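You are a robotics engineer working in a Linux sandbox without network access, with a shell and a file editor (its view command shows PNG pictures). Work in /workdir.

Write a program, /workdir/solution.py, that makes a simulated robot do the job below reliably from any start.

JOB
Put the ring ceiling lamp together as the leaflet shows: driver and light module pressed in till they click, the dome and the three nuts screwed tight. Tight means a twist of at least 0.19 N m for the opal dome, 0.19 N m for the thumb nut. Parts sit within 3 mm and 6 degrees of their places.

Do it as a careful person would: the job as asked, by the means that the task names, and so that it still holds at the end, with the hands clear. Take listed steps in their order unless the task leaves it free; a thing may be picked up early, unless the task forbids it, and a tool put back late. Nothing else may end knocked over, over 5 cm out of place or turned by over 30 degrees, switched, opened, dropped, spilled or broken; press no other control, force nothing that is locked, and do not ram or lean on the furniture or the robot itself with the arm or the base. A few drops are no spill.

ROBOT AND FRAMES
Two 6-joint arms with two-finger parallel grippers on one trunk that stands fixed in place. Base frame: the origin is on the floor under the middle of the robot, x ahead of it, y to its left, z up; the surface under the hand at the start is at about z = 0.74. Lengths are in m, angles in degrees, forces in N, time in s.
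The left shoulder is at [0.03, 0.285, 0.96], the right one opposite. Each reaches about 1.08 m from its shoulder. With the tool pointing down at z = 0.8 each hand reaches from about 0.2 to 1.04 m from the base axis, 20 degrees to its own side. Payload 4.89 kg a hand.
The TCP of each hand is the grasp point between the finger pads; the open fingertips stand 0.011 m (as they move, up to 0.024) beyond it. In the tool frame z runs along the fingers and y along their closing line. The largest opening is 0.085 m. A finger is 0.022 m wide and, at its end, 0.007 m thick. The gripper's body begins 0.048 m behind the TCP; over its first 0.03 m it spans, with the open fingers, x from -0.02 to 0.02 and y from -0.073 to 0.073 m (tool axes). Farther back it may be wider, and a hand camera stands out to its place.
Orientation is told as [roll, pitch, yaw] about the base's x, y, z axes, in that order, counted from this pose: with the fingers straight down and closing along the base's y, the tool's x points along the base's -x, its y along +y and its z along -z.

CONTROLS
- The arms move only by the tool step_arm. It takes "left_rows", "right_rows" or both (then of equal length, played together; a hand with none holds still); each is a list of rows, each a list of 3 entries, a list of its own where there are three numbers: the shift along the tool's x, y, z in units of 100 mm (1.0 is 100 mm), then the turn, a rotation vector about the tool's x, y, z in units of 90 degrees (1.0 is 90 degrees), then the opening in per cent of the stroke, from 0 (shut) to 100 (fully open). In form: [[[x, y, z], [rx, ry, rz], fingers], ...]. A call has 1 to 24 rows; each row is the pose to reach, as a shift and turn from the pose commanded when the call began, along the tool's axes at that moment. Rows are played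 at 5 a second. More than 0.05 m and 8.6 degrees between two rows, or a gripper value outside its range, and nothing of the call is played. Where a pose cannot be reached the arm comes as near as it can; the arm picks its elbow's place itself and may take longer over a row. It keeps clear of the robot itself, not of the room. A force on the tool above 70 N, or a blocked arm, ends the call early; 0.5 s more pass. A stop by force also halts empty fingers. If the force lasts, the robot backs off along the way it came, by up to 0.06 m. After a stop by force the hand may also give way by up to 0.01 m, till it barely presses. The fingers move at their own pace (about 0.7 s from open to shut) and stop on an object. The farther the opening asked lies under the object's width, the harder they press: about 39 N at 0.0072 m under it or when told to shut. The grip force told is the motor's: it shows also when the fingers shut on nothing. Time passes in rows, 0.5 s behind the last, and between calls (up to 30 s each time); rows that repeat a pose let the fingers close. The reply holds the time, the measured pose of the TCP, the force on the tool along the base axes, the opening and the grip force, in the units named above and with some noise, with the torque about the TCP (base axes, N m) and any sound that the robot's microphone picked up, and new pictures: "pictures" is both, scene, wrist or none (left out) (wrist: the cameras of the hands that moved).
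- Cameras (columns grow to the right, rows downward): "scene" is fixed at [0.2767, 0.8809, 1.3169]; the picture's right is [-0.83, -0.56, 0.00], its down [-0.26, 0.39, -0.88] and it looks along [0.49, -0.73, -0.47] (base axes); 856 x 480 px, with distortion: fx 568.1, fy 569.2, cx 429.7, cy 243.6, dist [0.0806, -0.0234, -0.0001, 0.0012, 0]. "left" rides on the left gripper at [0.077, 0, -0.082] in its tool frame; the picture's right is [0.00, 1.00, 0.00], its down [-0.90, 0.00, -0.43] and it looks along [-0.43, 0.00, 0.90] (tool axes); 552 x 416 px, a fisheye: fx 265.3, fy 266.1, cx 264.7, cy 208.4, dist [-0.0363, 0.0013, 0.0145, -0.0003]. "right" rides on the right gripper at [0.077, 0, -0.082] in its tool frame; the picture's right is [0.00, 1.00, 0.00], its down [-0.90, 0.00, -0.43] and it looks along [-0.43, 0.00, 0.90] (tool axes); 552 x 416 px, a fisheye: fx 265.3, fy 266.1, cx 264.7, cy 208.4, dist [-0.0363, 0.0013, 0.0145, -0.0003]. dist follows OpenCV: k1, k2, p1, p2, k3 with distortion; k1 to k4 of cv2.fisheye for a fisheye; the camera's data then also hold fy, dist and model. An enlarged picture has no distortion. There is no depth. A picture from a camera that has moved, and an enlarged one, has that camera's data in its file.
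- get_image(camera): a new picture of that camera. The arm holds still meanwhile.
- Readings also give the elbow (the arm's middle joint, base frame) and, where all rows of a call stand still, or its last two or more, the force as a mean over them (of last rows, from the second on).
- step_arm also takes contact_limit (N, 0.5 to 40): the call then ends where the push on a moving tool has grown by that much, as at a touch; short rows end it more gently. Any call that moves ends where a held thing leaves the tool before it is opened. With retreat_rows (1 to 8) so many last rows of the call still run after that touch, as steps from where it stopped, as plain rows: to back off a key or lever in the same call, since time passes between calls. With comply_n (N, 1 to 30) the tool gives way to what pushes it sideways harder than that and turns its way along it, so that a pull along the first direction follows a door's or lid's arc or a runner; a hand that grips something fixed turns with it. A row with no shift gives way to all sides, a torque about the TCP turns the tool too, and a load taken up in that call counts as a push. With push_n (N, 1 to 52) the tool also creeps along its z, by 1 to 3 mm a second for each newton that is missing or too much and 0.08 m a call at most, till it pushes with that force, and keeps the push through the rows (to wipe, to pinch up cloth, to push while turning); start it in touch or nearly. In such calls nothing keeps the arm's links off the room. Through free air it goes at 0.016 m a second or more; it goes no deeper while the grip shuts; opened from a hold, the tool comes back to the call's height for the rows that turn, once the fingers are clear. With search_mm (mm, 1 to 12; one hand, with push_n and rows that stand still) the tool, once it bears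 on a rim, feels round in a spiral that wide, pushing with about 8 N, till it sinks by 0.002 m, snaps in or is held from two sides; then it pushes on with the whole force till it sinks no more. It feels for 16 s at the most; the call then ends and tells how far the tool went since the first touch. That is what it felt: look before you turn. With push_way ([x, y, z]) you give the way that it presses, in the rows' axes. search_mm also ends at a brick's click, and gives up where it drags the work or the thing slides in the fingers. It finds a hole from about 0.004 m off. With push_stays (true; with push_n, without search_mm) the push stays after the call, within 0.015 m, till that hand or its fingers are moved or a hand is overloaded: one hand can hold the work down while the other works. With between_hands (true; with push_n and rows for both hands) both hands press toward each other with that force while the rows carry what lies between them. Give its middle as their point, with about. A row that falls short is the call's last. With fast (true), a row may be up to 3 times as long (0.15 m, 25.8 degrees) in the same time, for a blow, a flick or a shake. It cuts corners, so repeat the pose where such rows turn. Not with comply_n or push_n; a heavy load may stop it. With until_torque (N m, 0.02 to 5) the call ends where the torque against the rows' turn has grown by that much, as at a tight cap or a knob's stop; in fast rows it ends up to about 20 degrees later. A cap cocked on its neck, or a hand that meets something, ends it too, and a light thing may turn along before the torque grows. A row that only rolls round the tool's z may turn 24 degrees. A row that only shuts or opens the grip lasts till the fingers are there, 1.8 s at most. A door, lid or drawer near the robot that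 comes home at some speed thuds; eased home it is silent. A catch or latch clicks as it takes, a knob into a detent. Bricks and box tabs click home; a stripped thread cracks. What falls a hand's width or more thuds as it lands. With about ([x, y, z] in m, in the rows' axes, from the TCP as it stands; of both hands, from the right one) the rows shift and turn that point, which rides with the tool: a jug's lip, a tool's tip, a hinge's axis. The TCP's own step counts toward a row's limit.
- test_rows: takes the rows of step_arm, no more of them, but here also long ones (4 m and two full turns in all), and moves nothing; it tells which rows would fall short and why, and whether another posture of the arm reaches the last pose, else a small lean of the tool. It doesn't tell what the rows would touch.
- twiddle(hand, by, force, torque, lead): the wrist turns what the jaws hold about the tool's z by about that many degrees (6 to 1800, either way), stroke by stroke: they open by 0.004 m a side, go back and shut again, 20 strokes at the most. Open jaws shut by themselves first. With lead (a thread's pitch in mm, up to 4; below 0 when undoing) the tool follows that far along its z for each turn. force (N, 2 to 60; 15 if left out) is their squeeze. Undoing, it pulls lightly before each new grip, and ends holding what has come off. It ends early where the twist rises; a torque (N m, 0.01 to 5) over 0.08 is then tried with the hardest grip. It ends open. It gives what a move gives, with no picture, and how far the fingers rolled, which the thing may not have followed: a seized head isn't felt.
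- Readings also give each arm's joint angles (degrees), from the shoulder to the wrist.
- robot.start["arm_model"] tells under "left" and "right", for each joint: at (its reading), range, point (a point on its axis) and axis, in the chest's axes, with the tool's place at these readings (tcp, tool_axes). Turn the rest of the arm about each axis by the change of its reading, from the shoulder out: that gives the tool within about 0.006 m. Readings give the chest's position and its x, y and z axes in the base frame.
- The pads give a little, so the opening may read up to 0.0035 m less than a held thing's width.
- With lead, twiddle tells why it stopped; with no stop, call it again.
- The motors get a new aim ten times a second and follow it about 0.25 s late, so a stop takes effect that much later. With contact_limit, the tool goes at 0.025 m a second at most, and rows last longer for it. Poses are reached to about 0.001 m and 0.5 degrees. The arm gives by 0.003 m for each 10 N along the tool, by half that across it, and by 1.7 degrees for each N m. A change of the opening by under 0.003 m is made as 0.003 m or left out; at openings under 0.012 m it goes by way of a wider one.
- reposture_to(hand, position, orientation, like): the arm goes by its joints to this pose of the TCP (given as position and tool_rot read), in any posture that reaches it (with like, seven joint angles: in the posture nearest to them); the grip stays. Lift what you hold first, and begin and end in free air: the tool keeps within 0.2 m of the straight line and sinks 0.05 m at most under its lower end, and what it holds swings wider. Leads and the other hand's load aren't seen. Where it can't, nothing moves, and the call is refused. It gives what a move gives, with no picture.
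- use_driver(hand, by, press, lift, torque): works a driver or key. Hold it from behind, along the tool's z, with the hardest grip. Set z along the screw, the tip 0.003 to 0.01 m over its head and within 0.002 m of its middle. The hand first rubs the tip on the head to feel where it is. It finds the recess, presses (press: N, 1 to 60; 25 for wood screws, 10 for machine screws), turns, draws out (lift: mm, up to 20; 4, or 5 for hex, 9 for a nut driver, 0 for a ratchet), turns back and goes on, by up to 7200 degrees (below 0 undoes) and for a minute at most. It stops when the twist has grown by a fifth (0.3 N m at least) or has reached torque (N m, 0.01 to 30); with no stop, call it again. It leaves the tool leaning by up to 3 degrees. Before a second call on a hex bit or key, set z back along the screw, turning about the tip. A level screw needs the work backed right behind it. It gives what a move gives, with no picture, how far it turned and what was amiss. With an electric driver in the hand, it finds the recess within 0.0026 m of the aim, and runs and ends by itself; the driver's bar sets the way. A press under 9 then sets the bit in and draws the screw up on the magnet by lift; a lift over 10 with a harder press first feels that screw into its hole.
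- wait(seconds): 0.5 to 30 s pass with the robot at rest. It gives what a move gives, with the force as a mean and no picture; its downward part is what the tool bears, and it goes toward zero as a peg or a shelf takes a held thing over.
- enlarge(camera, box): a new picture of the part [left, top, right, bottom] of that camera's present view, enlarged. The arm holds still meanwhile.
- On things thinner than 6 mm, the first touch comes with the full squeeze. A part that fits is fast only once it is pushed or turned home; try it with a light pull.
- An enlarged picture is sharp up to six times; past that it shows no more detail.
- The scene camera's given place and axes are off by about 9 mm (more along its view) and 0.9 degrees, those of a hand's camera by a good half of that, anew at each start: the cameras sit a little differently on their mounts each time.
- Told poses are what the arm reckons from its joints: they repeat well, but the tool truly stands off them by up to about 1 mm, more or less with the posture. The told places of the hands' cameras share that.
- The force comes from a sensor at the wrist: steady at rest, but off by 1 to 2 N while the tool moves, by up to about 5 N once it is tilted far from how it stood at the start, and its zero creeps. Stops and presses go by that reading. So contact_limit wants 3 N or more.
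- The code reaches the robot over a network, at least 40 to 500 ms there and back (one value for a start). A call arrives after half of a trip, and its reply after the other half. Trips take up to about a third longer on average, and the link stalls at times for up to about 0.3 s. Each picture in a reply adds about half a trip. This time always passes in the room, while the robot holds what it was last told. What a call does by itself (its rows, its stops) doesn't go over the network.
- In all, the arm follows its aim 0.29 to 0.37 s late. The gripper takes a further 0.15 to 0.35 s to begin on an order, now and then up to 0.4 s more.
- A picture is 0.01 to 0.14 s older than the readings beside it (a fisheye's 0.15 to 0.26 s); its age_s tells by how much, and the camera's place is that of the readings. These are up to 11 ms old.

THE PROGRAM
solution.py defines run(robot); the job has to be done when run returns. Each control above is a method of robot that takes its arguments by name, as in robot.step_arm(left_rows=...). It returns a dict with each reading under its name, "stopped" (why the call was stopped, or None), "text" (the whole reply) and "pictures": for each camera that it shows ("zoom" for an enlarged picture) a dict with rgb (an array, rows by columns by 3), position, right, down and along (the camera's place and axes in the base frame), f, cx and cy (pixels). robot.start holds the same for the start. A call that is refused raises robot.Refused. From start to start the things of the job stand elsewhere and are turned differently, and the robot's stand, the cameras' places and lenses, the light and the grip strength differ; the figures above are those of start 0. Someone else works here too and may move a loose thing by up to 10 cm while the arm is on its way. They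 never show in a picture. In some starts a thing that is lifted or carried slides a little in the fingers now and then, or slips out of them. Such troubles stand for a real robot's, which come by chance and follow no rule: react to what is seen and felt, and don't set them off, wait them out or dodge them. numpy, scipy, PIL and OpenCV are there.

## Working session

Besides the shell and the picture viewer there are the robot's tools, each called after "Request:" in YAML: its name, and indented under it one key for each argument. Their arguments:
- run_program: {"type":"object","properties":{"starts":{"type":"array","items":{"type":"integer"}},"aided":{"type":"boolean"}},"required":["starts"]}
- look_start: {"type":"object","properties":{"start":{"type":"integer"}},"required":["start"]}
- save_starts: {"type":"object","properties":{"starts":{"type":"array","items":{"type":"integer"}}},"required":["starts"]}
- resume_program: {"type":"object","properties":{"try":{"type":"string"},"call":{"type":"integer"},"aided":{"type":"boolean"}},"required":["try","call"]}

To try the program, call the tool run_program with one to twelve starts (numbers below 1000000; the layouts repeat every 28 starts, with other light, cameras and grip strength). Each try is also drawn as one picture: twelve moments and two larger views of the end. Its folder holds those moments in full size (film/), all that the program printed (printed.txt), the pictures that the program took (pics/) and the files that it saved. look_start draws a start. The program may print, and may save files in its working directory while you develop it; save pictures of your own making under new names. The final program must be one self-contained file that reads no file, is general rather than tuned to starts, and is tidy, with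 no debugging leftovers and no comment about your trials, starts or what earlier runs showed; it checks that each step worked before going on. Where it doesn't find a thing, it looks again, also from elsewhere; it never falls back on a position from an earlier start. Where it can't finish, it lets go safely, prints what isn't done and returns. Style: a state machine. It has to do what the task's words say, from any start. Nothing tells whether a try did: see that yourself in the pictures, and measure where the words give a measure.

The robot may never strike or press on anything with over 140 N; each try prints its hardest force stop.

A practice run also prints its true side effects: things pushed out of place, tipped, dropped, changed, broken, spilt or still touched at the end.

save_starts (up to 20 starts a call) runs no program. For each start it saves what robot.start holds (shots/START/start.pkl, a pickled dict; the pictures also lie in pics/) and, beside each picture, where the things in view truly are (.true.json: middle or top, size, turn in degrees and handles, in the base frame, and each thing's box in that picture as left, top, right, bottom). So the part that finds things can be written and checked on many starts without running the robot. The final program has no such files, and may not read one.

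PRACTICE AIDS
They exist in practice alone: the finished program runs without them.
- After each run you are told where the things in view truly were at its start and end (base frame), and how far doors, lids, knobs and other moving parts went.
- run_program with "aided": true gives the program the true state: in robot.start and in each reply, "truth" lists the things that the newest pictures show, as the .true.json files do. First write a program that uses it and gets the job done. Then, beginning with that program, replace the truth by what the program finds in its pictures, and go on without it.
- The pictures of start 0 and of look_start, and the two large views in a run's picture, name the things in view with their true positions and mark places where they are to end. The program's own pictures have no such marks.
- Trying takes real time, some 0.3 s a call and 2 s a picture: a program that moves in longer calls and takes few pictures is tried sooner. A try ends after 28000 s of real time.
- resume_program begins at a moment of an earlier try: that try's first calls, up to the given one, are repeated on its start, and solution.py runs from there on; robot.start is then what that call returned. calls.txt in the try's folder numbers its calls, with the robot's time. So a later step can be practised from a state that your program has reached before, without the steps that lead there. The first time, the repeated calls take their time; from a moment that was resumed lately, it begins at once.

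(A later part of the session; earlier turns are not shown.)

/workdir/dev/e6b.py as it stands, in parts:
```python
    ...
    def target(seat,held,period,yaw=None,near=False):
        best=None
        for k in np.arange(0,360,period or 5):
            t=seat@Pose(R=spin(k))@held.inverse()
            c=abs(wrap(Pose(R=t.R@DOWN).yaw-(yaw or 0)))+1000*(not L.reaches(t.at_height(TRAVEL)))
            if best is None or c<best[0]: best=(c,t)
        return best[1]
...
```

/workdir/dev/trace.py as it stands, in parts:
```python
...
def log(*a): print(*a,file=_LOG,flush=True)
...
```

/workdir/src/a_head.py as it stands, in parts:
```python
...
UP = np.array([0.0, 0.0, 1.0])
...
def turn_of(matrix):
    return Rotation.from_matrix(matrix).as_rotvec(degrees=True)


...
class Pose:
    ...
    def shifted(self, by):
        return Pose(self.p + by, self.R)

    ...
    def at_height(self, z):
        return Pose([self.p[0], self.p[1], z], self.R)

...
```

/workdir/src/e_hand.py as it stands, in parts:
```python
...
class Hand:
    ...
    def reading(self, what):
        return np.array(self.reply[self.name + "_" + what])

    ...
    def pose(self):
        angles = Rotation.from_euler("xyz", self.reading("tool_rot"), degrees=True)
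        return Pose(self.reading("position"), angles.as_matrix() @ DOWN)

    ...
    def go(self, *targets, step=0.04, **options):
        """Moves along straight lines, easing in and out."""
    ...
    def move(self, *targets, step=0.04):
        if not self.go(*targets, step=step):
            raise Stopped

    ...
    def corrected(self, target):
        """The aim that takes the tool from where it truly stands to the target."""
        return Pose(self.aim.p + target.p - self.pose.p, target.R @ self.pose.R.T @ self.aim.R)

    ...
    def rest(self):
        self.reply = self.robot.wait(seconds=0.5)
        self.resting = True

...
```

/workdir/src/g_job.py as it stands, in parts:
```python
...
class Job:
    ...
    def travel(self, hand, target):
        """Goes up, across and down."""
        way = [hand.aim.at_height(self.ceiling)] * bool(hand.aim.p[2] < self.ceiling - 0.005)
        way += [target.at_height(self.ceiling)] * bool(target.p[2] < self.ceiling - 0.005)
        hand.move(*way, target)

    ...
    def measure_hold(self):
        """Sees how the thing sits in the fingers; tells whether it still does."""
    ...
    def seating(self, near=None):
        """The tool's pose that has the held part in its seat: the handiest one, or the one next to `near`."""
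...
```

```bash
cd /workdir && cat src/g_job.py
```

```text
# ---------------------------------------------------------------------------------------------
# The state machine
# ---------------------------------------------------------------------------------------------

class State(enum.Enum):
    """Each state is named after the method of Job that does its work and returns the next state."""
    SURVEY = enum.auto()        # look over the table
    CALIBRATE = enum.auto()     # find where the cameras sit on the hands
    CHOOSE = enum.auto()        # decide which thing to handle next
    DRAW_LAMP = enum.auto()     # slide the lamp to within reach
    LOOK = enum.auto()          # make sure of a thing from close by
    PICK = enum.auto()          # grip it and lift it
    SET_DOWN = enum.auto()      # stand it on a free place
    ALIGN = enum.auto()         # bring it over its seat
    LOWER = enum.auto()         # lower it until it rests
    PRESS = enum.auto()         # press it till it clicks
    TURN = enum.auto()          # screw it in by one stroke
    REGRIP = enum.auto()        # let go, roll the wrist back and grip again
    TIGHTEN = enum.auto()       # screw it to its torque
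    RELEASE = enum.auto()       # let go and draw the hand out
    INSPECT = enum.auto()       # find the lamp and see that the part sits
    RECOVER = enum.auto()       # get clear after a move was stopped
    FINISH = enum.auto()        # let go of anything held and take the hands away
    END = enum.auto()


PATIENCE = collections.defaultdict(lambda: 30, {State.SURVEY: 4, State.CALIBRATE: 6, State.DRAW_LAMP: 4,
                                                State.LOWER: 8, State.PRESS: 4, State.RECOVER: 8})

# Where the TCP goes to look over the table, and how far it leans outward there.
OUTLOOKS = [("left", (0.55, 0.42, 1.08), 0), ("left", (0.82, 0.36, 1.03), 10), ("left", (0.8, 0.03, 1.03), 12),
            ("left", (0.6, -0.12, 1.05), 8)]
MORE_OUTLOOKS = [("left", (0.5, 0.1, 1.05), 0), ("left", (0.75, 0.65, 1.0), 10), ("left", (0.85, 0.2, 0.98), 20),
                 ("right", (0.85, -0.15, 0.98), 20), ("right", (0.6, -0.35, 1.05), 0)]


class Job:
    """Builds the lamp. A state that is entered too often for one step ends the job."""

    def __init__(self, robot):
        self.robot = robot
        self.left, self.right = Hand(robot, "left"), Hand(robot, "right")
        self.hand = self.left               # the hand at work
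        self.bench = Bench(self.left.shoulder)
        self.done = 0                       # how many steps are done
        self.thing = None                   # the thing being handled
        self.aside = False                  # whether it is only to be moved out of the way
        self.grasp = None                   # how it is gripped
        self.held = None                    # its pose in the tool frame, while it is gripped
        self.target = None                  # the tool's pose with the part in its seat
        self.begin_step()

    def begin_step(self):
        self.visits = collections.Counter()
        self.placed = False                 # whether the part was left in the lamp
        self.fixed = False                  # whether it has clicked or is tight
        self.turned = 0.0                   # how far it is screwed in
        self.snug = False                   # whether its thread has begun to resist

    def run(self, state=State.SURVEY):
        while state is not State.END:
            self.visits[state] += 1
            if self.visits[state] > PATIENCE[state]:
                state = State.FINISH
            state = self.enter(state)
        if self.done < len(STEPS):
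            print("Not done:", ", ".join(step.shape.name for step in STEPS[self.done:]))

    def enter(self, state):
        try:
            return getattr(self, state.name.lower())()
        except (Stopped, self.robot.Refused):
            return State.END if state is State.FINISH else State.RECOVER

    @property
    def step(self):
        return STEPS[self.done]

    @property
    def missing(self):
        """The shapes that are still on the table."""
        shapes = [CANOPY] * (self.bench.lamp is None) + [step.shape for step in STEPS[self.done:]]
        return list(dict.fromkeys(shapes))

    @property
    def ceiling(self):
        return self.bench.table + TRAVEL

    # Moves and looks that several states share ------------------------------------------------

    def travel(self, hand, target):
        """Goes up, across and down."""
        way = [hand.aim.at_height(self.ceiling)] * bool(hand.aim.p[2] < self.ceiling - 0.005)
        way += [target.at_height(self.ceiling)] * bool(target.p[2] < self.ceiling - 0.005)
        hand.move(*way, target)

    def park(self, hand):
        if not hand.parked:
            self.travel(hand, tool_pose([0.42, 0.6 * hand.side, 1.08], 0.0))
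            hand.parked = True

    def use(self, hand):
        """Takes the other hand out of the way."""
        self.park(self.right if hand is self.left else self.left)
        self.hand = hand
        return hand

    def look_from(self, hand, pose, points=None):
        if hand.aim.p[2] < self.ceiling - 0.005:
            hand.move(hand.aim.at_height(self.ceiling))
        if self.held is None:
            hand.asked = STROKE
        self.travel(hand, pose)
        return hand.view(points)

    def measure_hold(self):
        """Sees how the thing sits in the fingers; tells whether it still does."""
        hand, shape = self.hand, self.thing.shape
        if not hand.holds(self.grasp.width):
            return False
        view = hand.view(None if shape.wheel else (hand.pose @ self.held).out(shape.bounds(0.008)))
        found = spot_held(view, shape, self.held)
        if found.share > 0.5:
            self.held = view.tool.inverse() @ found.pose
        return True

    def let_go(self, slack):
        hand = self.hand
        hand.fingers(max(hand.opening, self.grasp.width) + slack)
        self.held = None

    def find_lamp(self, view, reach, steps):
        """The lamp's pose from the parts on it, made exact by its studs' bare ends; None if it isn't there."""
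        lamp, others = Lamp(STEPS[:steps]), [(self.thing.shape, view.tool @ self.held)] if self.held else []
        rough = spot(view, lamp, self.bench.lamp.pose, reach, others, turned=reach > 0.02, rise=0.0001)
        if lamp.studs.studs:
            exact = fit([view], lamp.studs, rough.pose, [0.001, 0.001, 0.0001, 0.02, 0.02, 0.7], others,
                        windows=(0.0015, 0.001, 0.0007))
            if rough.share > 0.4 and exact.share > 0.6:
                return Pose(exact.pose.p, spin(exact.pose.yaw)).at_height(self.bench.table)
        return Pose(rough.pose.p, spin(rough.pose.yaw)).at_height(self.bench.table) if rough.share > 0.55 else None

    def seating(self, near=None):
        """The tool's pose that has the held part in its seat: the handiest one, or the one next to `near`."""
        hand, step, lamp = self.left, self.step, self.bench.lamp.pose
        seat, poses = lamp @ step.seat, []
        for yaw in step.yaws:
            axes = tool_pose(MIDDLE, lamp.yaw + yaw).R
            tilt = lean_of(axes @ self.held.R[:, 2])
            axes = turn(-tilt * (np.linalg.norm(tilt) > 2.0)) @ axes
            poses.append(Pose(seat.p - axes @ self.held.p, axes))
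        if not step.yaws:
            poses = [seat.turned(angle * UP) @ self.held.inverse() for angle in np.arange(0.0, 360.0, step.shape.period)]
        if near:
            return min(poses, key=lambda pose: np.linalg.norm(pose.R - near.R))
        wanted = 150.0 if step.thread else 0.0
        return min(poses, key=lambda pose: abs(hand.roll(pose) - wanted) / 300 + hand.stretch(pose) * 3
                   + 9 * (not hand.reaches(pose.at_height(self.ceiling))))

    def twist(self, angle, pace, **options):
        """Turns the gripped part clockwise about its own axis; tells whether a stop ended the turn."""
        hand = self.left
        start, part = hand.roll(hand.pose), hand.aim @ self.held
        count = int(np.ceil(abs(angle) / pace))
        poses = [hand.aim.turned(-angle * k / count * part.R[:, 2], part.p) for k in range(1, count + 1)]
        free = hand.play(poses, **options)
        self.turned += start - hand.roll(hand.pose)
        return not free

    # The states -------------------------------------------------------------------------------

    def survey(self):
        again = self.visits[State.SURVEY] > 1 or self.done > 0
        for thing in self.bench.things:
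            thing.sure, thing.failed_looks = False, 0
        for name, point, lean in OUTLOOKS + MORE_OUTLOOKS * again:
            hand = self.use(getattr(self, name))
            aside = 40.0 * wrap(self.visits[State.SURVEY] - 1, 3)
            self.bench.note(self.look_from(hand, hand.facing(np.array(point), lean, aside)), self.missing)
        return State.CHOOSE if self.left.calibrated and self.right.calibrated else State.CALIBRATE

    def calibrate(self):
        hand, shape = (self.right, LARGE_RING) if self.left.calibrated else (self.left, CANOPY)
        thing = next(iter(self.bench.candidates(shape)), None)
        if thing is None:
            return State.SURVEY
        self.use(hand)
        height, views = (0.19 if shape is CANOPY else 0.21), []
        for aside, lean in ((0.0, 15), (90.0, 0), (-100.0, 0)):
            pose = hand.viewpoint(thing.pose.p, height, aside, lean, -0.03)
            views.append(self.look_from(hand, pose, thing.pose.out(shape.bounds(0.012)) if shape is CANOPY else None))
            if len(views) == 1:
                found = spot(views[0], shape, thing.pose, 0.03, rise=0.004)
                if found.share < 0.45:
                    return State.SURVEY
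                thing.pose = Pose(found.pose.p, spin(found.pose.yaw)).at_height(self.bench.table)
        mount, found = calibrate(views, shape, thing.pose, hand.mount)
        if found.share < 0.55:
            return State.CALIBRATE
        hand.mount, hand.calibrated = mount, True
        if shape is CANOPY:
            self.bench.table = found.pose.p[2]
            self.bench.things.remove(thing)
            self.bench.lamp = Thing(Lamp([]), Pose(found.pose.p, spin(found.pose.yaw)), 1.0, True)
            return State.CALIBRATE
        thing.pose, thing.sure = found.pose, True
        return State.CHOOSE

    def choose(self):
        if self.done == len(STEPS):
            return State.FINISH
        blocking = self.bench.in_the_way(self.step.shape)
        if not blocking and self.bench.lamp_shift().any():
            return State.DRAW_LAMP
        candidates = self.bench.candidates(self.step.shape)
        if not blocking and candidates and self.step.shape is PLATE:
            blocking = self.bench.lying_on(candidates[0])
        if not blocking + candidates:
            return State.SURVEY
        self.thing, self.aside = (blocking + candidates)[0], bool(blocking)
        return State.LOOK

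    def draw_lamp(self):
        hand, shift = self.use(self.left), self.bench.lamp_shift()
        stud = min(self.bench.lamp.pose.out(STUDS), key=lambda point: apart(point, hand.shoulder))
        grip = hand.facing(stud + (STUD_TOP - 0.008 + fingertip(2 * STUD_RADIUS)) * UP, 0, 90.0)
        hand.asked = 0.04
        self.travel(hand, grip.at_height(self.ceiling))
        if hand.go(grip, step=0.005, contact_limit=5):
            hand.fingers(0.0)
            if hand.opening > STUD_RADIUS:
                hand.go(hand.aim.shifted(shift), step=0.005)
        hand.fingers(0.04)
        return State.INSPECT

    def look(self):
        bench, thing = self.bench, self.thing
        hands = sorted((self.left, self.right), key=lambda hand: apart(thing.pose.p, hand.shoulder) + 0.1 * hand.side * -1)
        hand = self.use(self.left if apart(thing.pose.p, self.left.shoulder) < 0.97 else hands[0])
        height, aside = (0.22 if thing.shape.wheel else TRAVEL), 70.0 * thing.failed_looks
        view = self.look_from(hand, hand.viewpoint(thing.pose.p, height, aside))
        bench.note(view, self.missing)
        thing = min((other for other in bench.things if other.is_at(thing)), default=None,
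                    key=lambda other: apart(other.pose.p, thing.pose.p))
        if thing is None:
            return State.CHOOSE
        if not thing.shape.wheel:
            view = hand.view(thing.pose.out((DRIVER if thing.shape.colour == GREY else NUT).bounds(0.02)))
        shapes = [shape for shape in self.missing if shape is thing.shape or
                  not (shape.wheel or thing.shape.wheel) and shape.colour == thing.shape.colour]
        upright = Pose(thing.pose.p).at_height(bench.table)
        found = max((spot(view, shape, upright, 0.016, bench.others(thing, sure=True)) for shape in shapes),
                    key=lambda guess: guess.share)
        if found.share < 0.55:
            thing.sure = False
            thing.failed_looks += 1
            return State.CHOOSE
        thing.shape, thing.pose, thing.sure, thing.quality = found.shape, found.pose, True, max(thing.quality, 0.0)
        self.thing = thing
        if self.aside:
            return State.PICK
        return State.PICK if thing.shape is self.step.shape and not (thing.shape is PLATE and bench.lying_on(thing)) else State.CHOOSE

    def pick(self):
        bench, thing = self.bench, self.thing
        grasp = self.grasp = bench.plan((self.left, self.right), thing, not self.aside)
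        if grasp is None:
            neighbours = [other for other in bench.things if other is not thing and other.failed_looks < 2]
            if not neighbours:
                return State.FINISH
            self.thing = min(neighbours, key=lambda other: apart(other.pose.p, thing.pose.p) - other.shape.radius)
            self.aside = True
            return State.LOOK
        hand = self.use(grasp.hand)
        hand.asked = max(grasp.opening, 0.06)
        self.travel(hand, grasp.pose.at_height(self.ceiling))
        view = hand.view(None if thing.shape.wheel else thing.pose.out(thing.shape.bounds(0.012)))
        found = spot(view, thing.shape, thing.pose, 0.005, bench.others(thing, sure=True), turned=False)
        if found.share < 0.5:
            thing.sure = False
            return State.LOOK
        moved = found.pose.p - thing.pose.p
        grip = grasp.pose.shifted(moved * [1, 1, 0])
        thing.pose, hand.asked = found.pose, grasp.opening
        hand.move(grip.shifted(0.05 * UP))
        if not hand.go(grip, step=0.005, contact_limit=6):
            thing.sure = False
            return State.LOOK
        hand.settle(grip)
        hand.fingers(0.0)
        self.held = hand.pose.inverse() @ thing.pose
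        if hand.holds(grasp.width):
            hand.move(hand.aim.shifted(0.045 * UP), step=0.015)
            if self.measure_hold():
                bench.things.remove(thing)
                return State.ALIGN if grasp.final else State.SET_DOWN
        self.let_go(0.016)
        thing.sure = False
        return State.LOOK

    def set_down(self):
        hand, thing = self.hand, self.thing
        tool = self.bench.free_place(thing, hand, self.left, self.held)
        if tool is None:
            return State.FINISH
        self.travel(hand, tool.shifted(0.02 * UP))
        place = tool @ self.held
        if not self.measure_hold():
            raise Stopped
        tool = place @ self.held.inverse()
        hand.move(tool.shifted(0.012 * UP))
        if hand.go(tool.shifted(0.004 * UP), step=0.004, contact_limit=4):
            hand.go(tool.shifted(-0.006 * UP), step=0.001, contact_limit=4)
        self.let_go(0.016)
        hand.move(hand.aim.shifted(0.03 * UP), step=0.01)
        thing.pose = place
        self.bench.things.append(thing)
        return State.CHOOSE

    def align(self):
        hand, bench = self.left, self.bench
        self.target = self.seating()
        if bench.lamp_shift().any() or Pose(R=self.target.R @ DOWN).tilt > 5.0:
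            return State.SET_DOWN
        self.travel(hand, self.target.at_height(self.ceiling))
        if not self.measure_hold():
            raise Stopped
        if self.step.shape is PLATE:
            return State.LOWER if self.visits[State.LOWER] % 3 < 2 else State.SET_DOWN
        lamp = self.find_lamp(hand.view(), 0.005, self.done)
        if lamp is None:
            return State.INSPECT
        if apart(lamp.out(self.step.seat.p), bench.lamp.pose.out(self.step.seat.p)) > 0.001:
            bench.lamp.pose = lamp
        return State.LOWER

    def lower(self):
        hand, step = self.left, self.step

        def above(foot):
            return self.target.shifted((foot - step.seat.p[2]) * UP)

        self.target = self.seating(self.target)
        hand.move(self.target.at_height(self.ceiling))
        clear = hand.go(above(step.mouth + 0.005), step=0.005, contact_limit=5)
        if clear:
            if not self.measure_hold():
                raise Stopped
            self.target = self.seating(self.target)
            hand.settle(above(step.mouth + 0.004))
            entered = max(step.mouth - 0.005, step.rest + 0.003)
            for foot, pace in ((entered, 0.001), (step.rest + 0.003, 0.004), (step.rest - 0.004, 0.001)):
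                if not hand.go(hand.corrected(above(foot)), step=pace, contact_limit=5):
                    break
        if not hand.holds(self.grasp.width):
            raise Stopped
        if hand.pose.p[2] > above(step.rest + 0.002).p[2]:
            hand.move(hand.aim.at_height(self.ceiling), step=0.01)
            return State.ALIGN
        self.placed = True
        if step.thread:
            axis = self.bench.lamp.pose.out(step.seat.p)
            self.held = hand.pose.inverse() @ Pose(axis).at_height(self.bench.table + step.rest)
            return State.TURN
        return State.PRESS if step.clicks else State.RELEASE

    def press(self):
        hand, step, lamp = self.left, self.step, self.bench.lamp.pose
        top = lamp.out(step.seat.p + (step.shape.height + fingertip(0.0)) * UP)
        if self.held is None:
            home = min((tool_pose(top, lamp.yaw + yaw) for yaw in WINDOWS), key=lambda pose: abs(hand.roll(pose)))
            hand.fingers(0.0)
            self.travel(hand, home.at_height(self.ceiling))
            hand.go(home.shifted(0.012 * UP), step=0.005, contact_limit=5)
            hand.go(home.shifted(-0.002 * UP), step=0.002, contact_limit=5)
        for push in (20, 26) if self.held else (25, 35):
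            hand.play([hand.aim] * 8, push_n=push)
            self.fixed = "snap" in hand.reply["text"]
            if self.fixed:
                break
        if self.held is None:
            self.fixed |= abs(hand.pose.p[2] - top[2]) < 0.001
            hand.move(hand.aim.at_height(self.ceiling), step=0.02)
            return State.INSPECT
        return State.RELEASE

    def turn(self):
        hand, step = self.left, self.step
        first = self.turned == 0
        angle = min(60 * ((hand.roll(hand.aim) + ROLL) // 60), 120 if first and step.shape is NUT else 300)
        pace = 23.0 if step.shape is NUT and not first else 8.0
        before = self.turned
        self.snug = self.twist(angle, pace, push_n=4 if step.shape is NUT else 6, until_torque=0.15)
        if not hand.holds(step.shape.width):
            raise Stopped
        if self.snug and first and self.turned < 0.5 * step.thread:
            self.twist(-min(self.turned - before + 30, ROLL - hand.roll(hand.aim)), 8.0)
            self.turned, self.snug, self.placed = 0.0, False, False
            hand.go(hand.aim.at_height(self.ceiling), step=0.002, contact_limit=6)
            return State.ALIGN
        return State.REGRIP if self.turned < 1.5 * step.thread else State.RELEASE

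    def regrip(self):
        hand, step, lamp = self.left, self.step, self.bench.lamp.pose
        shape = step.shape
        foot = np.interp(self.turned, [0.0, step.thread], [step.rest, step.seat.p[2]])
        above = foot + shape.tips + fingertip(shape.width)
        centre = lamp.out(step.seat.p).copy()
        centre[2] = self.bench.table + above
        grip = max((pose for pose in (tool_pose(centre, lamp.yaw + yaw) for yaw in step.yaws) if hand.reaches(pose)),
                   key=hand.roll)
        lift = 0.03 * (shape is DOME) * UP
        if self.held is None:
            hand.asked = shape.width + shape.slack
            self.travel(hand, grip.at_height(self.ceiling))
        else:
            self.let_go(shape.slack)
            hand.move(hand.aim.shifted(lift), step=0.015)
            angle = hand.roll(grip) - hand.roll(hand.aim)
            count = int(abs(angle) // 23) + 1
            if not hand.play([hand.aim @ Pose(R=spin(-angle * k / count)) for k in range(1, count + 1)]):
                raise Stopped
        if hand.aim.p[2] > grip.p[2] + 0.005:
            hand.move(grip.at_height(hand.aim.p[2]))
            if not hand.go(grip, step=0.005, contact_limit=6):
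                raise Stopped
        hand.settle(grip)
        hand.fingers(0.0)
        self.grasp = Grasp(hand, grip, shape.width, True)
        self.held = Pose([0.0, 0.0, above - foot], DOWN)
        if not hand.holds(shape.width):
            return State.RELEASE
        return State.TIGHTEN if self.snug else State.TURN

    def tighten(self):
        self.fixed = self.snug = self.twist(60.0, 3.0, push_n=5, until_torque=0.22)
        return State.RELEASE if self.fixed else State.REGRIP

    def release(self):
        self.let_go(self.step.shape.slack)
        self.left.move(self.left.aim.at_height(self.ceiling), step=0.015)
        return State.INSPECT

    def inspect(self):
        hand, bench, step = self.use(self.left), self.bench, self.step
        steps = self.done + self.placed
        for attempt in range(4):
            pose = hand.viewpoint(bench.lamp.pose.p, 0.21 + 0.03 * attempt, 45.0 * wrap(attempt, 3))
            view = self.look_from(hand, pose, bench.lamp.pose.out(Lamp(STEPS[:steps]).bounds(0.004)))
            lamp = self.find_lamp(view, 0.005, steps)
            if lamp:
                break
            bench.lamp.pose = self.find_lamp(hand.view(), 0.12, steps) or bench.lamp.pose
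        else:
            return State.FINISH
        bench.lamp.pose = lamp
        if self.held:
            return State.ALIGN
        seat = lamp @ step.seat
        found = spot(view, step.shape, seat, 0.0, [bench.lamp], turned=step.shape is NUT, rise=0.004)
        off = found.pose.p - seat.p
        self.placed = found.share > 0.55 and apart(off, MIDDLE) < 0.0025 and found.pose.tilt < 5.0
        if not self.placed:
            self.fixed, self.turned = False, 0.0
            return State.CHOOSE
        if (step.clicks or step.thread) and not self.fixed:
            return State.PRESS if step.clicks else State.REGRIP
        self.done += 1
        bench.lamp.shape = Lamp(STEPS[:self.done])
        self.begin_step()
        return State.CHOOSE

    def recover(self):
        hand = self.hand
        hand.rest()
        hand.aim = hand.pose
        if self.held and (self.placed or not hand.holds(self.grasp.width)):
            self.let_go(self.thing.shape.slack)
        if hand.aim.p[2] < self.ceiling:
            hand.go(hand.aim.at_height(self.ceiling), step=0.005, contact_limit=15)
        if self.held:
            if self.thing in self.bench.things:
                self.bench.things.remove(self.thing)
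            return State.ALIGN if self.grasp.final else State.SET_DOWN
        return State.INSPECT if self.bench.lamp else State.SURVEY

    def finish(self):
        if self.held:
            if not self.placed:
                self.set_down()
            if self.held:
                self.let_go(self.thing.shape.slack)
        for hand in (self.hand, self.left, self.right):
            self.park(hand)
        return State.END


def run(robot):
    Job(robot).run()
```

```bash
cd /workdir && cat dev/trace.py build.sh mo.py
```

```text
# ---- development only: tracing, overlays, checkpoints ----
import pickle,json,os,time,traceback,zlib
_LOG=open('log.txt','w'); _S=dict(n=0,calls=0,clock=0,job=None,state='',views=[])
def log(*a): print(*a,file=_LOG,flush=True)
def P(pose): return '(%s l%s y%.1f)'%(' '.join('%.1f'%x for x in pose.p*1000),','.join('%.1f'%x for x in lean_of(pose.R[:,2]*np.sign(pose.R[2,2]))[:2]),(pose if pose.R[2,2]>0 else Pose(R=pose.R@DOWN)).yaw)
def F(f): return '%s %s sh %.2f n %d'%(f.shape.name,P(f.pose),f.share,f.count)
def draw(view,fits,others=()):
    im=view.rgb[:,:,::-1].astype(np.uint8).copy()
    for f in fits:
        p,n,s,px,ok=view.match(f.shape,f.pose,others,.0008)
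        if len(p):
            for u,g in zip(view.project(p),ok&(np.abs(s)<np.maximum(.9*px,.0004))): cv2.circle(im,tuple((u*16).astype(int)),14,(0,255,0) if g else (0,0,255),-1,cv2.LINE_AA,4)
    return im
def _traced(fn,others_at):
    def g(view,shape,*a,**k):
        f=fn(view,shape,*a,**k); _S['n']+=1
        others=a[others_at] if others_at is not None and len(a)>others_at else ()
        extra=' held '+P(view.tool.inverse()@f.pose) if fn.__name__=='spot_held' else ''
        log('     f%03d pic%s %s %s%s'%(_S['n'],getattr(view,'call','?'),fn.__name__,F(f),extra))
        cv2.imwrite('f%03d.jpg'%_S['n'],draw(view,[f],others)); return f
    return g
class Spy:
    def __init__(self,robot,start=None,calls=0):
        self._r=robot; _S['calls']=calls; self.Refused=robot.Refused; self.start=start or robot.start
    def __getattr__(self,k):
        fn=getattr(self._r,k)
        def g(**kw):
            _S['calls']+=1
            try: r=fn(**kw)
            except self._r.Refused as e: log('     REFUSED',k,e); raise
            _S['clock']=r.get('clock',_S['clock'])
            if 'truth' in r: _S['truth']=r['truth']
            if k=='step_arm':
                h='left' if 'left_rows' in kw else 'right'; opts={a:b for a,b in kw.items() if not a.endswith('_rows')}
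                heard=[l for l in r['text'].split('\n') if 'heard' in l]
                if r['stopped'] or heard or 'push_n' in opts or 'until_torque' in opts:
                    log('     c%d %s %s p%s F%s T%s w%.1f g%.0f %s %s'%(_S['calls'],h[0],opts,(np.array(r[h+'_position'])*1000).round(1).tolist(),r[h+'_force'],r[h+'_torque'],r[h+'_opening']*1000,r[h+'_gripper_force'],(r['stopped'] or '')[:150].replace('the commanded pose now lies on the row\'s line, as far along as the tool got','').replace('the force on the tool changed by as much as was asked','CONTACT'),heard or ''))
            return r
        return g
def _install():
    global spot,spot_held,calibrate
    spot=_traced(spot,2); spot_held=_traced(spot_held,None)
    cal=calibrate
    def calibrate(views,shape,pose,mount):
        m,f=cal(views,shape,pose,mount); d=Pose(CAMERA_AT,CAMERA_AXES).inverse()@m
        log('     cal',(d.p*1000).round(1),turn_of(d.R).round(2),F(f))
        for v in views: _S['n']+=1; cv2.imwrite('f%03d.jpg'%_S['n'],draw(v,[f]))
        return m,f
    view=Hand.view
    def hview(self,points=None):
        v=view(self,points); v.call=_S['calls']
        _S['views'].append(dict(call=v.call,hand=self.name,state=_S['state'],focal=v.focal,centre=v.centre,fisheye=v.fisheye,tool=(v.tool.p,v.tool.R),camera=(v.camera.p,v.camera.R),opening=v.opening,truth=_S.get('truth')))
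        return v
    Hand.view=hview
    fl=Job.find_lamp
    def find_lamp(self,view,reach,steps):
        p=fl(self,view,reach,steps); log('     lamp',p and P(p)); return p
    Job.find_lamp=find_lamp
    plan=Bench.plan
    def bplan(self,*a):
        g=plan(self,*a); log('     grasp',g and (g.hand.name,P(g.pose),g.width,g.final,'roll %.0f stretch %.3f'%(g.hand.roll(g.pose),g.hand.stretch(g.pose)))); return g
    Bench.plan=bplan
    enter=Job.enter
    def jenter(self,state):
        _S['state']=state.name; h=self.hand
        if state in(State.CHOOSE,State.INSPECT,State.ALIGN,State.RECOVER,State.LOOK) or (state is State.TURN and self.turned==0):
            r=self.robot; self.robot=self.left.robot=self.right.robot=None
            try: _S.setdefault('cp',{})[_S['calls']]=zlib.compress(pickle.dumps((state.name,_freeze(self))),1)
            finally: self.robot=self.left.robot=self.right.robot=r
        log('c%d t%.0f cpu%.0f %s %s%s w%.1f'%(_S['calls'],_S['clock'],time.process_time()-_S['cpu'],state.name,STEPS[self.done].shape.name if self.done<len(STEPS) else '',' turned %.0f'%self.turned if self.turned else '',h.opening*1000)+(' [%s %s%s]'%(self.thing.shape.name,P(self.thing.pose),' aside'*self.aside) if state is State.LOOK else ''))
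        nxt=enter(self,state); _S.setdefault('trail',[]).append((state.name,self.done))
        if state is State.SURVEY: log('     things',' '.join('%s(%.0f,%.0f q%.1f)'%(t.shape.name,*(t.pose.p[:2]*1000),t.quality) for t in self.bench.things))
        return nxt
    Job.enter=jenter
_SH=dict(CANOPY=CANOPY,DRIVER=DRIVER,PLATE=PLATE,MODULE=MODULE,DOME=DOME,SLEEVE=SLEEVE,NUT=NUT,SMALL_RING=SMALL_RING,LARGE_RING=LARGE_RING)
def _freeze(o,memo=None):
    memo={} if memo is None else memo
    if isinstance(o,Lamp): return ('@lamp',len(o.parts)-1)
    if isinstance(o,Shape): return ('@shape',[k for k,v in _SH.items() if v is o][0])
    if isinstance(o,collections.Counter): return ('@visits',{k.name:v for k,v in o.items()})
    if isinstance(o,(Job,Hand,Bench,Thing,Grasp,Pose)):
        if id(o) in memo: return ('@ref',id(o))
        memo[id(o)]=1; return ('@obj',id(o),type(o).__name__,{k:_freeze(v,memo) for k,v in o.__dict__.items() if k not in('reply','robot')})
    if isinstance(o,list): return [_freeze(x,memo) for x in o]
    if isinstance(o,np.ndarray) and o.ndim==2 and o.shape[0]>100 and o.dtype!=bool: return o.astype(np.float16)
    return o
def _thaw(o,memo):
    if isinstance(o,tuple) and o and isinstance(o[0],str) and o[0][0]=='@':
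        if o[0]=='@lamp': return Lamp(STEPS[:o[1]])
        if o[0]=='@shape': return _SH[o[1]]
        if o[0]=='@visits': return collections.Counter({State[k]:v for k,v in o[1].items() if k in State.__members__})
        if o[0]=='@ref': return memo[o[1]]
        x=memo[o[1]]=object.__new__(globals()[o[2]]); x.__dict__.update({k:_thaw(v,memo) for k,v in o[3].items()}); return x
    if isinstance(o,list): return [_thaw(x,memo) for x in o]
    if isinstance(o,np.ndarray) and o.dtype==np.float16: return o.astype(float)
    return o
def run(robot):
    _install(); _S['cpu']=time.process_time()
    try:
        if robot.start['clock']>0:
            folder,call=open('/workdir/resume.txt').read().split(); call=int(call)
            start=dict(pickle.load(open('/workdir/runs/%s/start.pkl'%folder,'rb'))); start.update({k:v for k,v in robot.start.items() if k!='pictures'})
            pickle.dump(start,open('start.pkl','wb'))
            spy=Spy(robot,start,call); name,frozen=pickle.loads(zlib.decompress(pickle.load(open('/workdir/runs/%s/cp.pkl'%folder,'rb'))[call]))
            fresh=Job(spy); job=_thaw(frozen,{})
            for a,b in((job,fresh),(job.left,fresh.left),(job.right,fresh.right),(job.bench,fresh.bench)):
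                for k,v in b.__dict__.items(): a.__dict__.setdefault(k,v)
            if 'hook' in globals(): name=hook(job,name) or name
            job.run(State[name])
        else:
            pickle.dump(dict(robot.start),open('start.pkl','wb'))
            job=Job(Spy(robot))
            if 'hook' in globals(): hook(job,'SURVEY')
            job.run()
        c=collections.Counter(s for s,_ in _S['trail'])
        print('done %d t%.0f cpu%.0f'%(job.done,_S['clock'],time.process_time()-_S['cpu']),' '.join('%s%d'%(k[:6].lower(),v) for k,v in c.items()))
    except Exception:
        log(traceback.format_exc()); print(traceback.format_exc()[-600:])
    finally:
        pickle.dump(_S.get('cp'),open('cp.pkl','wb')); pickle.dump(_S['views'],open('views.pkl','wb'))
#!/bin/bash
# build.sh [dev tails...]
cat src/*.py "$@" > solution.py; python3 -c "import solution"
import cv2,numpy as np,sys,glob
def mont(ims,cols,out,scale=1.0):
    h=max(i.shape[0] for i in ims); w=max(i.shape[1] for i in ims)
    ims=[cv2.copyMakeBorder(i,0,h-i.shape[0],0,w-i.shape[1],cv2.BORDER_CONSTANT) for i in ims]
    while len(ims)%cols: ims.append(np.zeros_like(ims[0]))
    m=np.vstack([np.hstack(ims[i:i+cols]) for i in range(0,len(ims),cols)])
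    if scale!=1: m=cv2.resize(m,None,fx=scale,fy=scale,interpolation=cv2.INTER_AREA if scale<1 else cv2.INTER_CUBIC)
    cv2.imwrite(out,m)
if __name__=='__main__':
    run=glob.glob('runs/%03d_*'%int(sys.argv[1]))[0]; cols=int(sys.argv[2]); scale=float(sys.argv[3])
    fs=[f for a in sys.argv[4:] for f in sorted(glob.glob(run+'/pics/%03d_*.png'%int(a)) if a.isdigit() else glob.glob(run+'/'+a))]
    ims=[]
    for f in fs:
        im=cv2.imread(f); cv2.putText(im,f.split('/')[-1][:-4],(5,15),0,0.5,(0,0,255),1); ims.append(im)
    mont(ims,cols,'v/m.png',scale)
```

```bash
cd /workdir && ls runs | tail -8; grep -n "LOWER cover\|ALIGN cover" runs/016_start5/log.txt | head -8; awk '/^c369 /,/^c400 /' runs/016_start5/log.txt | head -40 | cut -c1-200
```

```text
015_start11
015_start2
015_start4
015_start5
015_start7
016_start0
016_start3
016_start5
165:c369 t545 cpu24 ALIGN cover plate w48.8
167:c372 t550 cpu24 LOWER cover plate w48.8
170:c382 t563 cpu24 ALIGN cover plate w48.8
172:c385 t565 cpu24 LOWER cover plate w48.8
175:c395 t578 cpu24 ALIGN cover plate w48.8
187:c424 t615 cpu25 ALIGN cover plate w48.8
199:c452 t654 cpu27 ALIGN cover plate w48.8
216:c504 t741 cpu33 ALIGN cover plate w48.8
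c369 t545 cpu24 ALIGN cover plate w48.8
     f072 pic372 spot_held cover plate (783.0 28.5 883.5 l-0.0,0.1 y27.3) sh 0.87 n 162 held (-0.6 -0.2 26.4 l-0.1,0.1 y-30.2)
c372 t550 cpu24 LOWER cover plate w48.8
     f073 pic376 spot_held cover plate (782.6 28.8 857.0 l-0.1,-0.1 y27.2) sh 0.92 n 162 held (-0.6 -0.3 26.3 l-0.0,-0.1 y-30.1)
     c381 l {'contact_limit': 5} p[782.3, 29.8, 864.9] F[0.8, 0.4, -1.5] T[-0.09, 0.06, -0.01] w48.8 g32 stopped in row 5 (left hand): CONTACT; the commanded pose now lies on the row's line, as far al
c382 t563 cpu24 ALIGN cover plate w48.8
     f074 pic385 spot_held cover plate (782.5 29.6 883.9 l-0.0,0.2 y27.3) sh 0.91 n 162 held (-0.5 -0.2 26.3 l-0.1,0.1 y-30.1)
c385 t565 cpu24 LOWER cover plate w48.8
     f075 pic389 spot_held cover plate (782.9 29.5 857.1 l-0.0,0.2 y26.9) sh 0.88 n 162 held (-0.5 -0.3 26.3 l-0.1,0.1 y-30.2)
     c394 l {'contact_limit': 5} p[783.2, 29.4, 861.4] F[1.3, 0.8, -2.7] T[-0.11, 0.12, -0.01] w48.8 g31 stopped in row 6 (left hand): CONTACT; the commanded pose now lies on the row's line, as far al
c395 t578 cpu24 ALIGN cover plate w48.8
     f076 pic398 spot_held cover plate (781.5 29.9 884.9 l0.1,6.2 y27.4) sh 0.87 n 166 held (0.3 -0.3 26.3 l0.2,6.4 y-30.2)
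c398 t580 cpu24 SET_DOWN cover plate w48.8
     f077 pic401 spot_held cover plate (540.2 180.1 760.9 l0.2,0.1 y27.3) sh 0.75 n 166 held (0.3 -0.3 26.3 l0.2,6.5 y-30.2)
     c404 l {'contact_limit': 4} p[537.8, 180.2, 767.0] F[0.4, 0.7, -2.1] T[-0.08, 0.05, -0.01] w48.8 g32 stopped in row 7 (left hand): CONTACT; the commanded pose now lies on the row's line, as far a
c406 t592 cpu24 CHOOSE cover plate w65.5
c406 t592 cpu24 LOOK cover plate w65.5 [cover plate (540.0 180.0 740.5 l0.0,-0.0 y27.5)]
     f078 pic411 spot cover plate (539.5 179.8 740.1 l0.0,0.0 y27.2) sh 1.00 n 198
c411 t598 cpu25 PICK cover plate w85.1
     grasp ('left', '(539.5 179.8 766.6 l0.0,-0.0 y-2.8)', 0.0492, True, 'roll 10 stretch 0.424')
     f079 pic414 spot cover plate (539.8 179.5 739.7 l0.0,0.0 y27.2) sh 1.00 n 189
     f080 pic424 spot_held cover plate (539.9 179.1 785.3 l0.0,0.2 y27.2) sh 0.90 n 160 held (-1.0 -0.3 25.9 l0.2,-0.0 y-30.0)
c424 t615 cpu25 ALIGN cover plate w48.8
     f081 pic427 spot_held cover plate (782.3 29.0 884.2 l0.0,0.2 y27.3) sh 0.89 n 160 held (-1.0 -0.3 25.9 l0.1,-0.1 y-30.1)
c427 t620 cpu26 SET_DOWN cover plate w48.8
     f082 pic430 spot_held cover plate (539.2 180.8 760.7 l0.0,0.3 y27.1) sh 0.81 n 159 held (-1.0 -0.3 25.9 l0.1,0.0 y-29.9)
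     c433 l {'contact_limit': 4} p[538.8, 181.1, 766.8] F[0.2, 0.9, -1.9] T[-0.13, 0.01, 0.01] w48.8 g31 stopped in row 7 (left hand): CONTACT; the commanded pose now lies on the row's line, as far al
c435 t632 cpu26 CHOOSE cover plate w65.5
c435 t632 cpu26 LOOK cover plate w65.5 [cover plate (540.0 180.0 740.5 l-0.0,0.0 y27.3)]
     f083 pic440 spot cover plate (538.2 180.7 740.1 l0.0,0.0 y27.0) sh 0.99 n 198
c440 t638 cpu27 PICK cover plate w85.1
     grasp ('left', '(538.2 180.7 766.6 l0.0,-0.0 y-3.0)', 0.0492, True, 'roll 10 stretch 0.422')
     f084 pic443 spot cover plate (538.8 180.3 739.8 l0.0,0.0 y27.2) sh 1.00 n 190
     f085 pic452 spot_held cover plate (539.4 180.1 785.3 l0.0,0.2 y27.3) sh 0.92 n 161 held (-1.1 -0.3 26.6 l0.1,-0.1 y-30.3)
c452 t654 cpu27 ALIGN cover plate w48.8
     c453 l {} p[684.9, 90.4, 910.4] F[0.8, 0.5, 0.1] T[-0.07, 0.09, 0.0] w12.4 g2 stopped in row 9 (left hand): the held thing left the tool; the commanded pose is now the measured one ['heard: thud'
c453 t657 cpu27 RECOVER cover plate w12.4
c456 t661 cpu27 INSPECT cover plate w60.5
     f086 pic459 spot lamp (783.0 28.7 740.4 l-0.0,0.0 y-92.7) sh 0.89 n 354
     lamp (783.1 28.8 740.5 l0.0,0.0 y-92.7)
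```

```bash
cd /workdir && awk '/PICK cover/,/PICK light/' runs/016_start3/log.txt | head -60 | cut -c1-200; cat runs/016_start5/calls.txt | sed -n 370,385p | cut -c1-260
```

```text
c95 t149 cpu8 PICK cover plate w84.7
     grasp ('left', '(846.5 340.3 768.1 l0.0,-0.0 y-3.6)', 0.0492, True, 'roll -7 stretch 0.682')
     f023 pic98 spot cover plate (846.9 340.2 741.2 l-0.0,0.0 y26.2) sh 0.93 n 199
     f024 pic107 spot_held cover plate (847.1 340.6 786.0 l-0.2,0.1 y26.4) sh 0.93 n 153 held (-0.7 -0.1 26.5 l-0.2,0.4 y-29.6)
c107 t166 cpu8 ALIGN cover plate w48.8
     f025 pic110 spot_held cover plate (676.4 141.9 886.6 l0.1,-0.1 y33.5) sh 0.93 n 153 held (-0.7 -0.1 26.5 l-0.2,0.3 y-29.6)
c110 t170 cpu8 LOWER cover plate w48.8
     f026 pic115 spot_held cover plate (676.8 141.8 858.9 l0.1,0.2 y34.1) sh 0.90 n 153 held (-0.7 -0.1 26.5 l-0.2,0.4 y-29.7)
     c119 l {'contact_limit': 5} p[675.2, 142.0, 796.3] F[0.6, 0.3, -2.3] T[-0.03, 0.09, -0.01] w48.8 g43 stopped in row 7 (left hand): CONTACT; the commanded pose now lies on the row's line, as far a
c119 t186 cpu8 RELEASE cover plate w48.8
c121 t190 cpu8 INSPECT cover plate w60.4
     f027 pic124 spot lamp (676.4 141.6 742.0 l-0.0,0.0 y-85.7) sh 0.79 n 258
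     lamp (676.9 141.6 742.0 l0.0,0.0 y-86.2)
     f028 pic124 spot cover plate (676.3 141.6 769.6 l-0.1,-0.0 y-86.2) sh 0.93 n 161
c124 t193 cpu8 CHOOSE light module w85.1
c124 t193 cpu8 LOOK light module w85.1 [light module (843.5 175.7 742.0 l0.0,0.0 y0.0)]
     f029 pic128 spot light module (843.1 182.0 741.7 l-0.0,-0.0 y-0.3) sh 0.97 n 116
     f030 pic128 spot dome (856.5 180.7 742.0 l-0.0,-0.0 y-0.5) sh 0.18 n 90
c128 t196 cpu9 PICK light module w85.1
370 548.6 s step_arm
371 549.7 s wait
372 549.8 s get_image
373 550.8 s step_arm
374 552.6 s step_arm
375 553.7 s wait
376 553.8 s get_image
377 554.9 s step_arm
378 555.8 s step_arm
379 556.6 s step_arm
380 559.4 s step_arm
381 560.9 s step_arm
382 562.6 s step_arm
383 563.5 s step_arm
384 564.6 s wait
385 564.7 s get_image
```

```bash
cd /workdir && ls runs/016_start5 | grep -v "^f[0-9]" ; awk '/^c456 /,/^c560 /' runs/016_start5/log.txt | head -40 | cut -c1-190; grep -c "left the tool" runs/016_*/log.txt; cat runs/016_start5/printed.txt | head
```

```text
calls.txt
cp.pkl
film
film.png
log.txt
pics
printed.txt
solution.py
start.pkl
views.pkl
c456 t661 cpu27 INSPECT cover plate w60.5
     f086 pic459 spot lamp (783.0 28.7 740.4 l-0.0,0.0 y-92.7) sh 0.89 n 354
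     lamp (783.1 28.8 740.5 l0.0,0.0 y-92.7)
     f087 pic459 spot cover plate (783.2 28.6 766.8 l-0.0,-1.0 y-92.7) sh 0.21 n 149
c459 t664 cpu27 CHOOSE cover plate w85.1
c459 t664 cpu27 SURVEY cover plate w85.1
     things light module(580,-83 q0.6) sleeve(583,-23 q0.5) sleeve(643,-84 q0.3) small ring(880,460 q1.5) dome(1082,188 q-0.6) cover plate(628,127 q1.4) dome(823,-254 q-0.9) dome(953,62 q0.4
c487 t715 cpu32 CHOOSE cover plate w85.1
c487 t715 cpu32 LOOK cover plate w85.1 [cover plate (627.6 127.0 740.5 l0.0,0.0 y0.0)]
     f088 pic491 spot cover plate (628.9 125.4 740.1 l0.0,0.0 y27.1) sh 0.96 n 198
c491 t724 cpu33 PICK cover plate w85.1
     grasp ('left', '(628.9 125.4 766.6 l0.0,-0.0 y-2.9)', 0.0492, True, 'roll 13 stretch 0.530')
     f089 pic494 spot cover plate (629.3 124.9 739.8 l0.0,0.0 y27.4) sh 0.97 n 189
     f090 pic504 spot_held cover plate (629.8 124.8 785.1 l0.0,0.1 y27.2) sh 0.92 n 162 held (-0.7 -0.3 25.9 l-0.1,-0.5 y-30.1)
c504 t741 cpu33 ALIGN cover plate w48.8
     f091 pic507 spot_held cover plate (782.8 28.2 884.2 l0.2,0.1 y27.2) sh 0.94 n 162 held (-0.7 -0.3 25.9 l-0.1,-0.6 y-30.2)
c507 t745 cpu33 SET_DOWN cover plate w48.8
     f092 pic510 spot_held cover plate (540.2 180.9 760.1 l0.2,0.4 y27.0) sh 0.80 n 160 held (-0.7 -0.3 25.9 l-0.1,-0.3 y-29.9)
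     c513 l {'contact_limit': 4} p[540.3, 180.6, 766.7] F[0.2, 0.2, -2.2] T[-0.03, 0.01, 0.02] w48.8 g32 stopped in row 7 (left hand): CONTACT; the commanded pose now lies on the row's line,
c515 t758 cpu33 CHOOSE cover plate w65.5
c515 t758 cpu33 LOOK cover plate w65.5 [cover plate (540.0 180.0 740.5 l-0.0,-0.0 y27.3)]
     f093 pic520 spot cover plate (539.6 180.6 740.1 l0.0,0.0 y27.1) sh 1.00 n 198
c520 t763 cpu34 PICK cover plate w85.1
     grasp ('left', '(539.6 180.6 766.6 l0.0,-0.0 y-2.9)', 0.0492, True, 'roll 10 stretch 0.424')
     f094 pic523 spot cover plate (539.9 180.1 739.8 l0.0,0.0 y27.1) sh 0.99 n 189
     f095 pic532 spot_held cover plate (540.2 179.6 785.9 l-0.0,0.3 y27.1) sh 0.90 n 158 held (-1.3 -0.3 25.6 l0.1,0.2 y-30.0)
c532 t779 cpu34 ALIGN cover plate w48.8
     f096 pic535 spot_held cover plate (782.7 29.7 885.5 l0.2,-0.2 y27.6) sh 0.89 n 158 held (-1.3 -0.3 25.6 l0.1,0.2 y-30.0)
c535 t784 cpu34 SET_DOWN cover plate w48.8
     f097 pic538 spot_held cover plate (540.0 179.6 760.7 l0.2,-0.1 y27.5) sh 0.80 n 158 held (-1.3 -0.3 25.6 l0.0,0.3 y-29.9)
     c541 l {'contact_limit': 4} p[538.7, 179.9, 766.2] F[0.1, 1.2, -1.5] T[-0.16, 0.0, 0.01] w48.8 g32 stopped in row 7 (left hand): CONTACT; the commanded pose now lies on the row's line, 
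c543 t796 cpu34 CHOOSE cover plate w65.5
c543 t796 cpu34 LOOK cover plate w65.5 [cover plate (540.0 180.0 740.5 l-0.0,-0.0 y27.6)]
     f098 pic547 spot cover plate (539.0 179.5 740.1 l0.0,0.0 y27.6) sh 1.00 n 198
c547 t801 cpu35 PICK cover plate w85.1
     grasp ('left', '(539.0 179.5 766.6 l0.0,-0.0 y-2.4)', 0.0492, True, 'roll 11 stretch 0.423')
     f099 pic550 spot cover plate (539.5 179.3 739.8 l0.0,0.0 y27.5) sh 1.00 n 189
     f100 pic559 spot_held cover plate (539.8 178.9 785.7 l0.0,0.2 y27.5) sh 0.91 n 158 held (-1.3 -0.3 26.0 l-0.0,0.1 y-30.0)
c559 t817 cpu35 ALIGN cover plate w48.8
     f101 pic562 spot_held cover plate (783.7 29.7 884.8 l-0.3,0.0 y27.6) sh 0.90 n 158 held (-1.3 -0.3 26.0 l0.0,0.2 y-30.0)
runs/016_start0/log.txt:0
runs/016_start3/log.txt:0
runs/016_start5/log.txt:1
Not done: cover plate, light module, dome, small ring, sleeve, sleeve, sleeve, large ring, nut, nut, nut
done 1 t1249 cpu46 survey2 calibr2 choose31 look31 pick31 align20 lower3 press1 releas1 inspec2 set_do28 recove1 finish1
```

```bash
cd /workdir && cat > dev/x1.py <<'EOF'

def hook(job,name):
    hand,step=job.left,job.step
    job.target=job.seating(); job.travel(hand,job.target.at_height(job.ceiling)); job.measure_hold()
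    job.target=job.seating(job.target)
    above=lambda foot: job.target.shifted((foot-step.seat.p[2])*UP)
    def rep(tag):
        e=(hand.pose.p-job.target.p)*1000; a=(hand.aim.p-job.target.p)*1000
        log('%s z%.1f e %.1f %.1f aim %.1f %.1f rot %s F%s T%s %s'%(tag,e[2]+step.seat.p[2]*1000,e[0],e[1],a[0],a[1],turn_of(hand.pose.R@job.target.R.T).round(1),hand.reading('force'),hand.reading('torque'),'STOP' if hand.reply['stopped'] else ''))
    # free air: tracking errors
    up=job.target.shifted([-0.0,0.0,0.0])
    for trial,opts in enumerate((dict(contact_limit=12),dict(comply_n=2),dict(comply_n=1,contact_limit=10))):
        hand.move(job.target.at_height(job.ceiling+.02)); rep('top')
        hand.go(above(step.mouth+.02),step=.005,contact_limit=5); rep('a')
        hand.go(hand.corrected(above(step.mouth+.004)),step=.004,contact_limit=5); rep('b')
        hand.rest(); rep('rest')
        hand.go(hand.corrected(above(step.mouth-.006)),step=.001,contact_limit=6); rep('in')
        for foot in (.09,.075,.06,.045,.032):
            hand.go(hand.aim.at_height(above(foot).p[2]),step=.004,**opts); rep(str(trial))
        job.measure_hold()
        hand.go(hand.aim.at_height(job.ceiling),step=.004,**opts); rep('up')
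        job.measure_hold()
    job.held=None
    return 'END'
EOF
./build.sh dev/trace.py dev/x1.py; rm -f log.txt; echo "016_start5 369" > resume.txt
```

```text
(no output)
```

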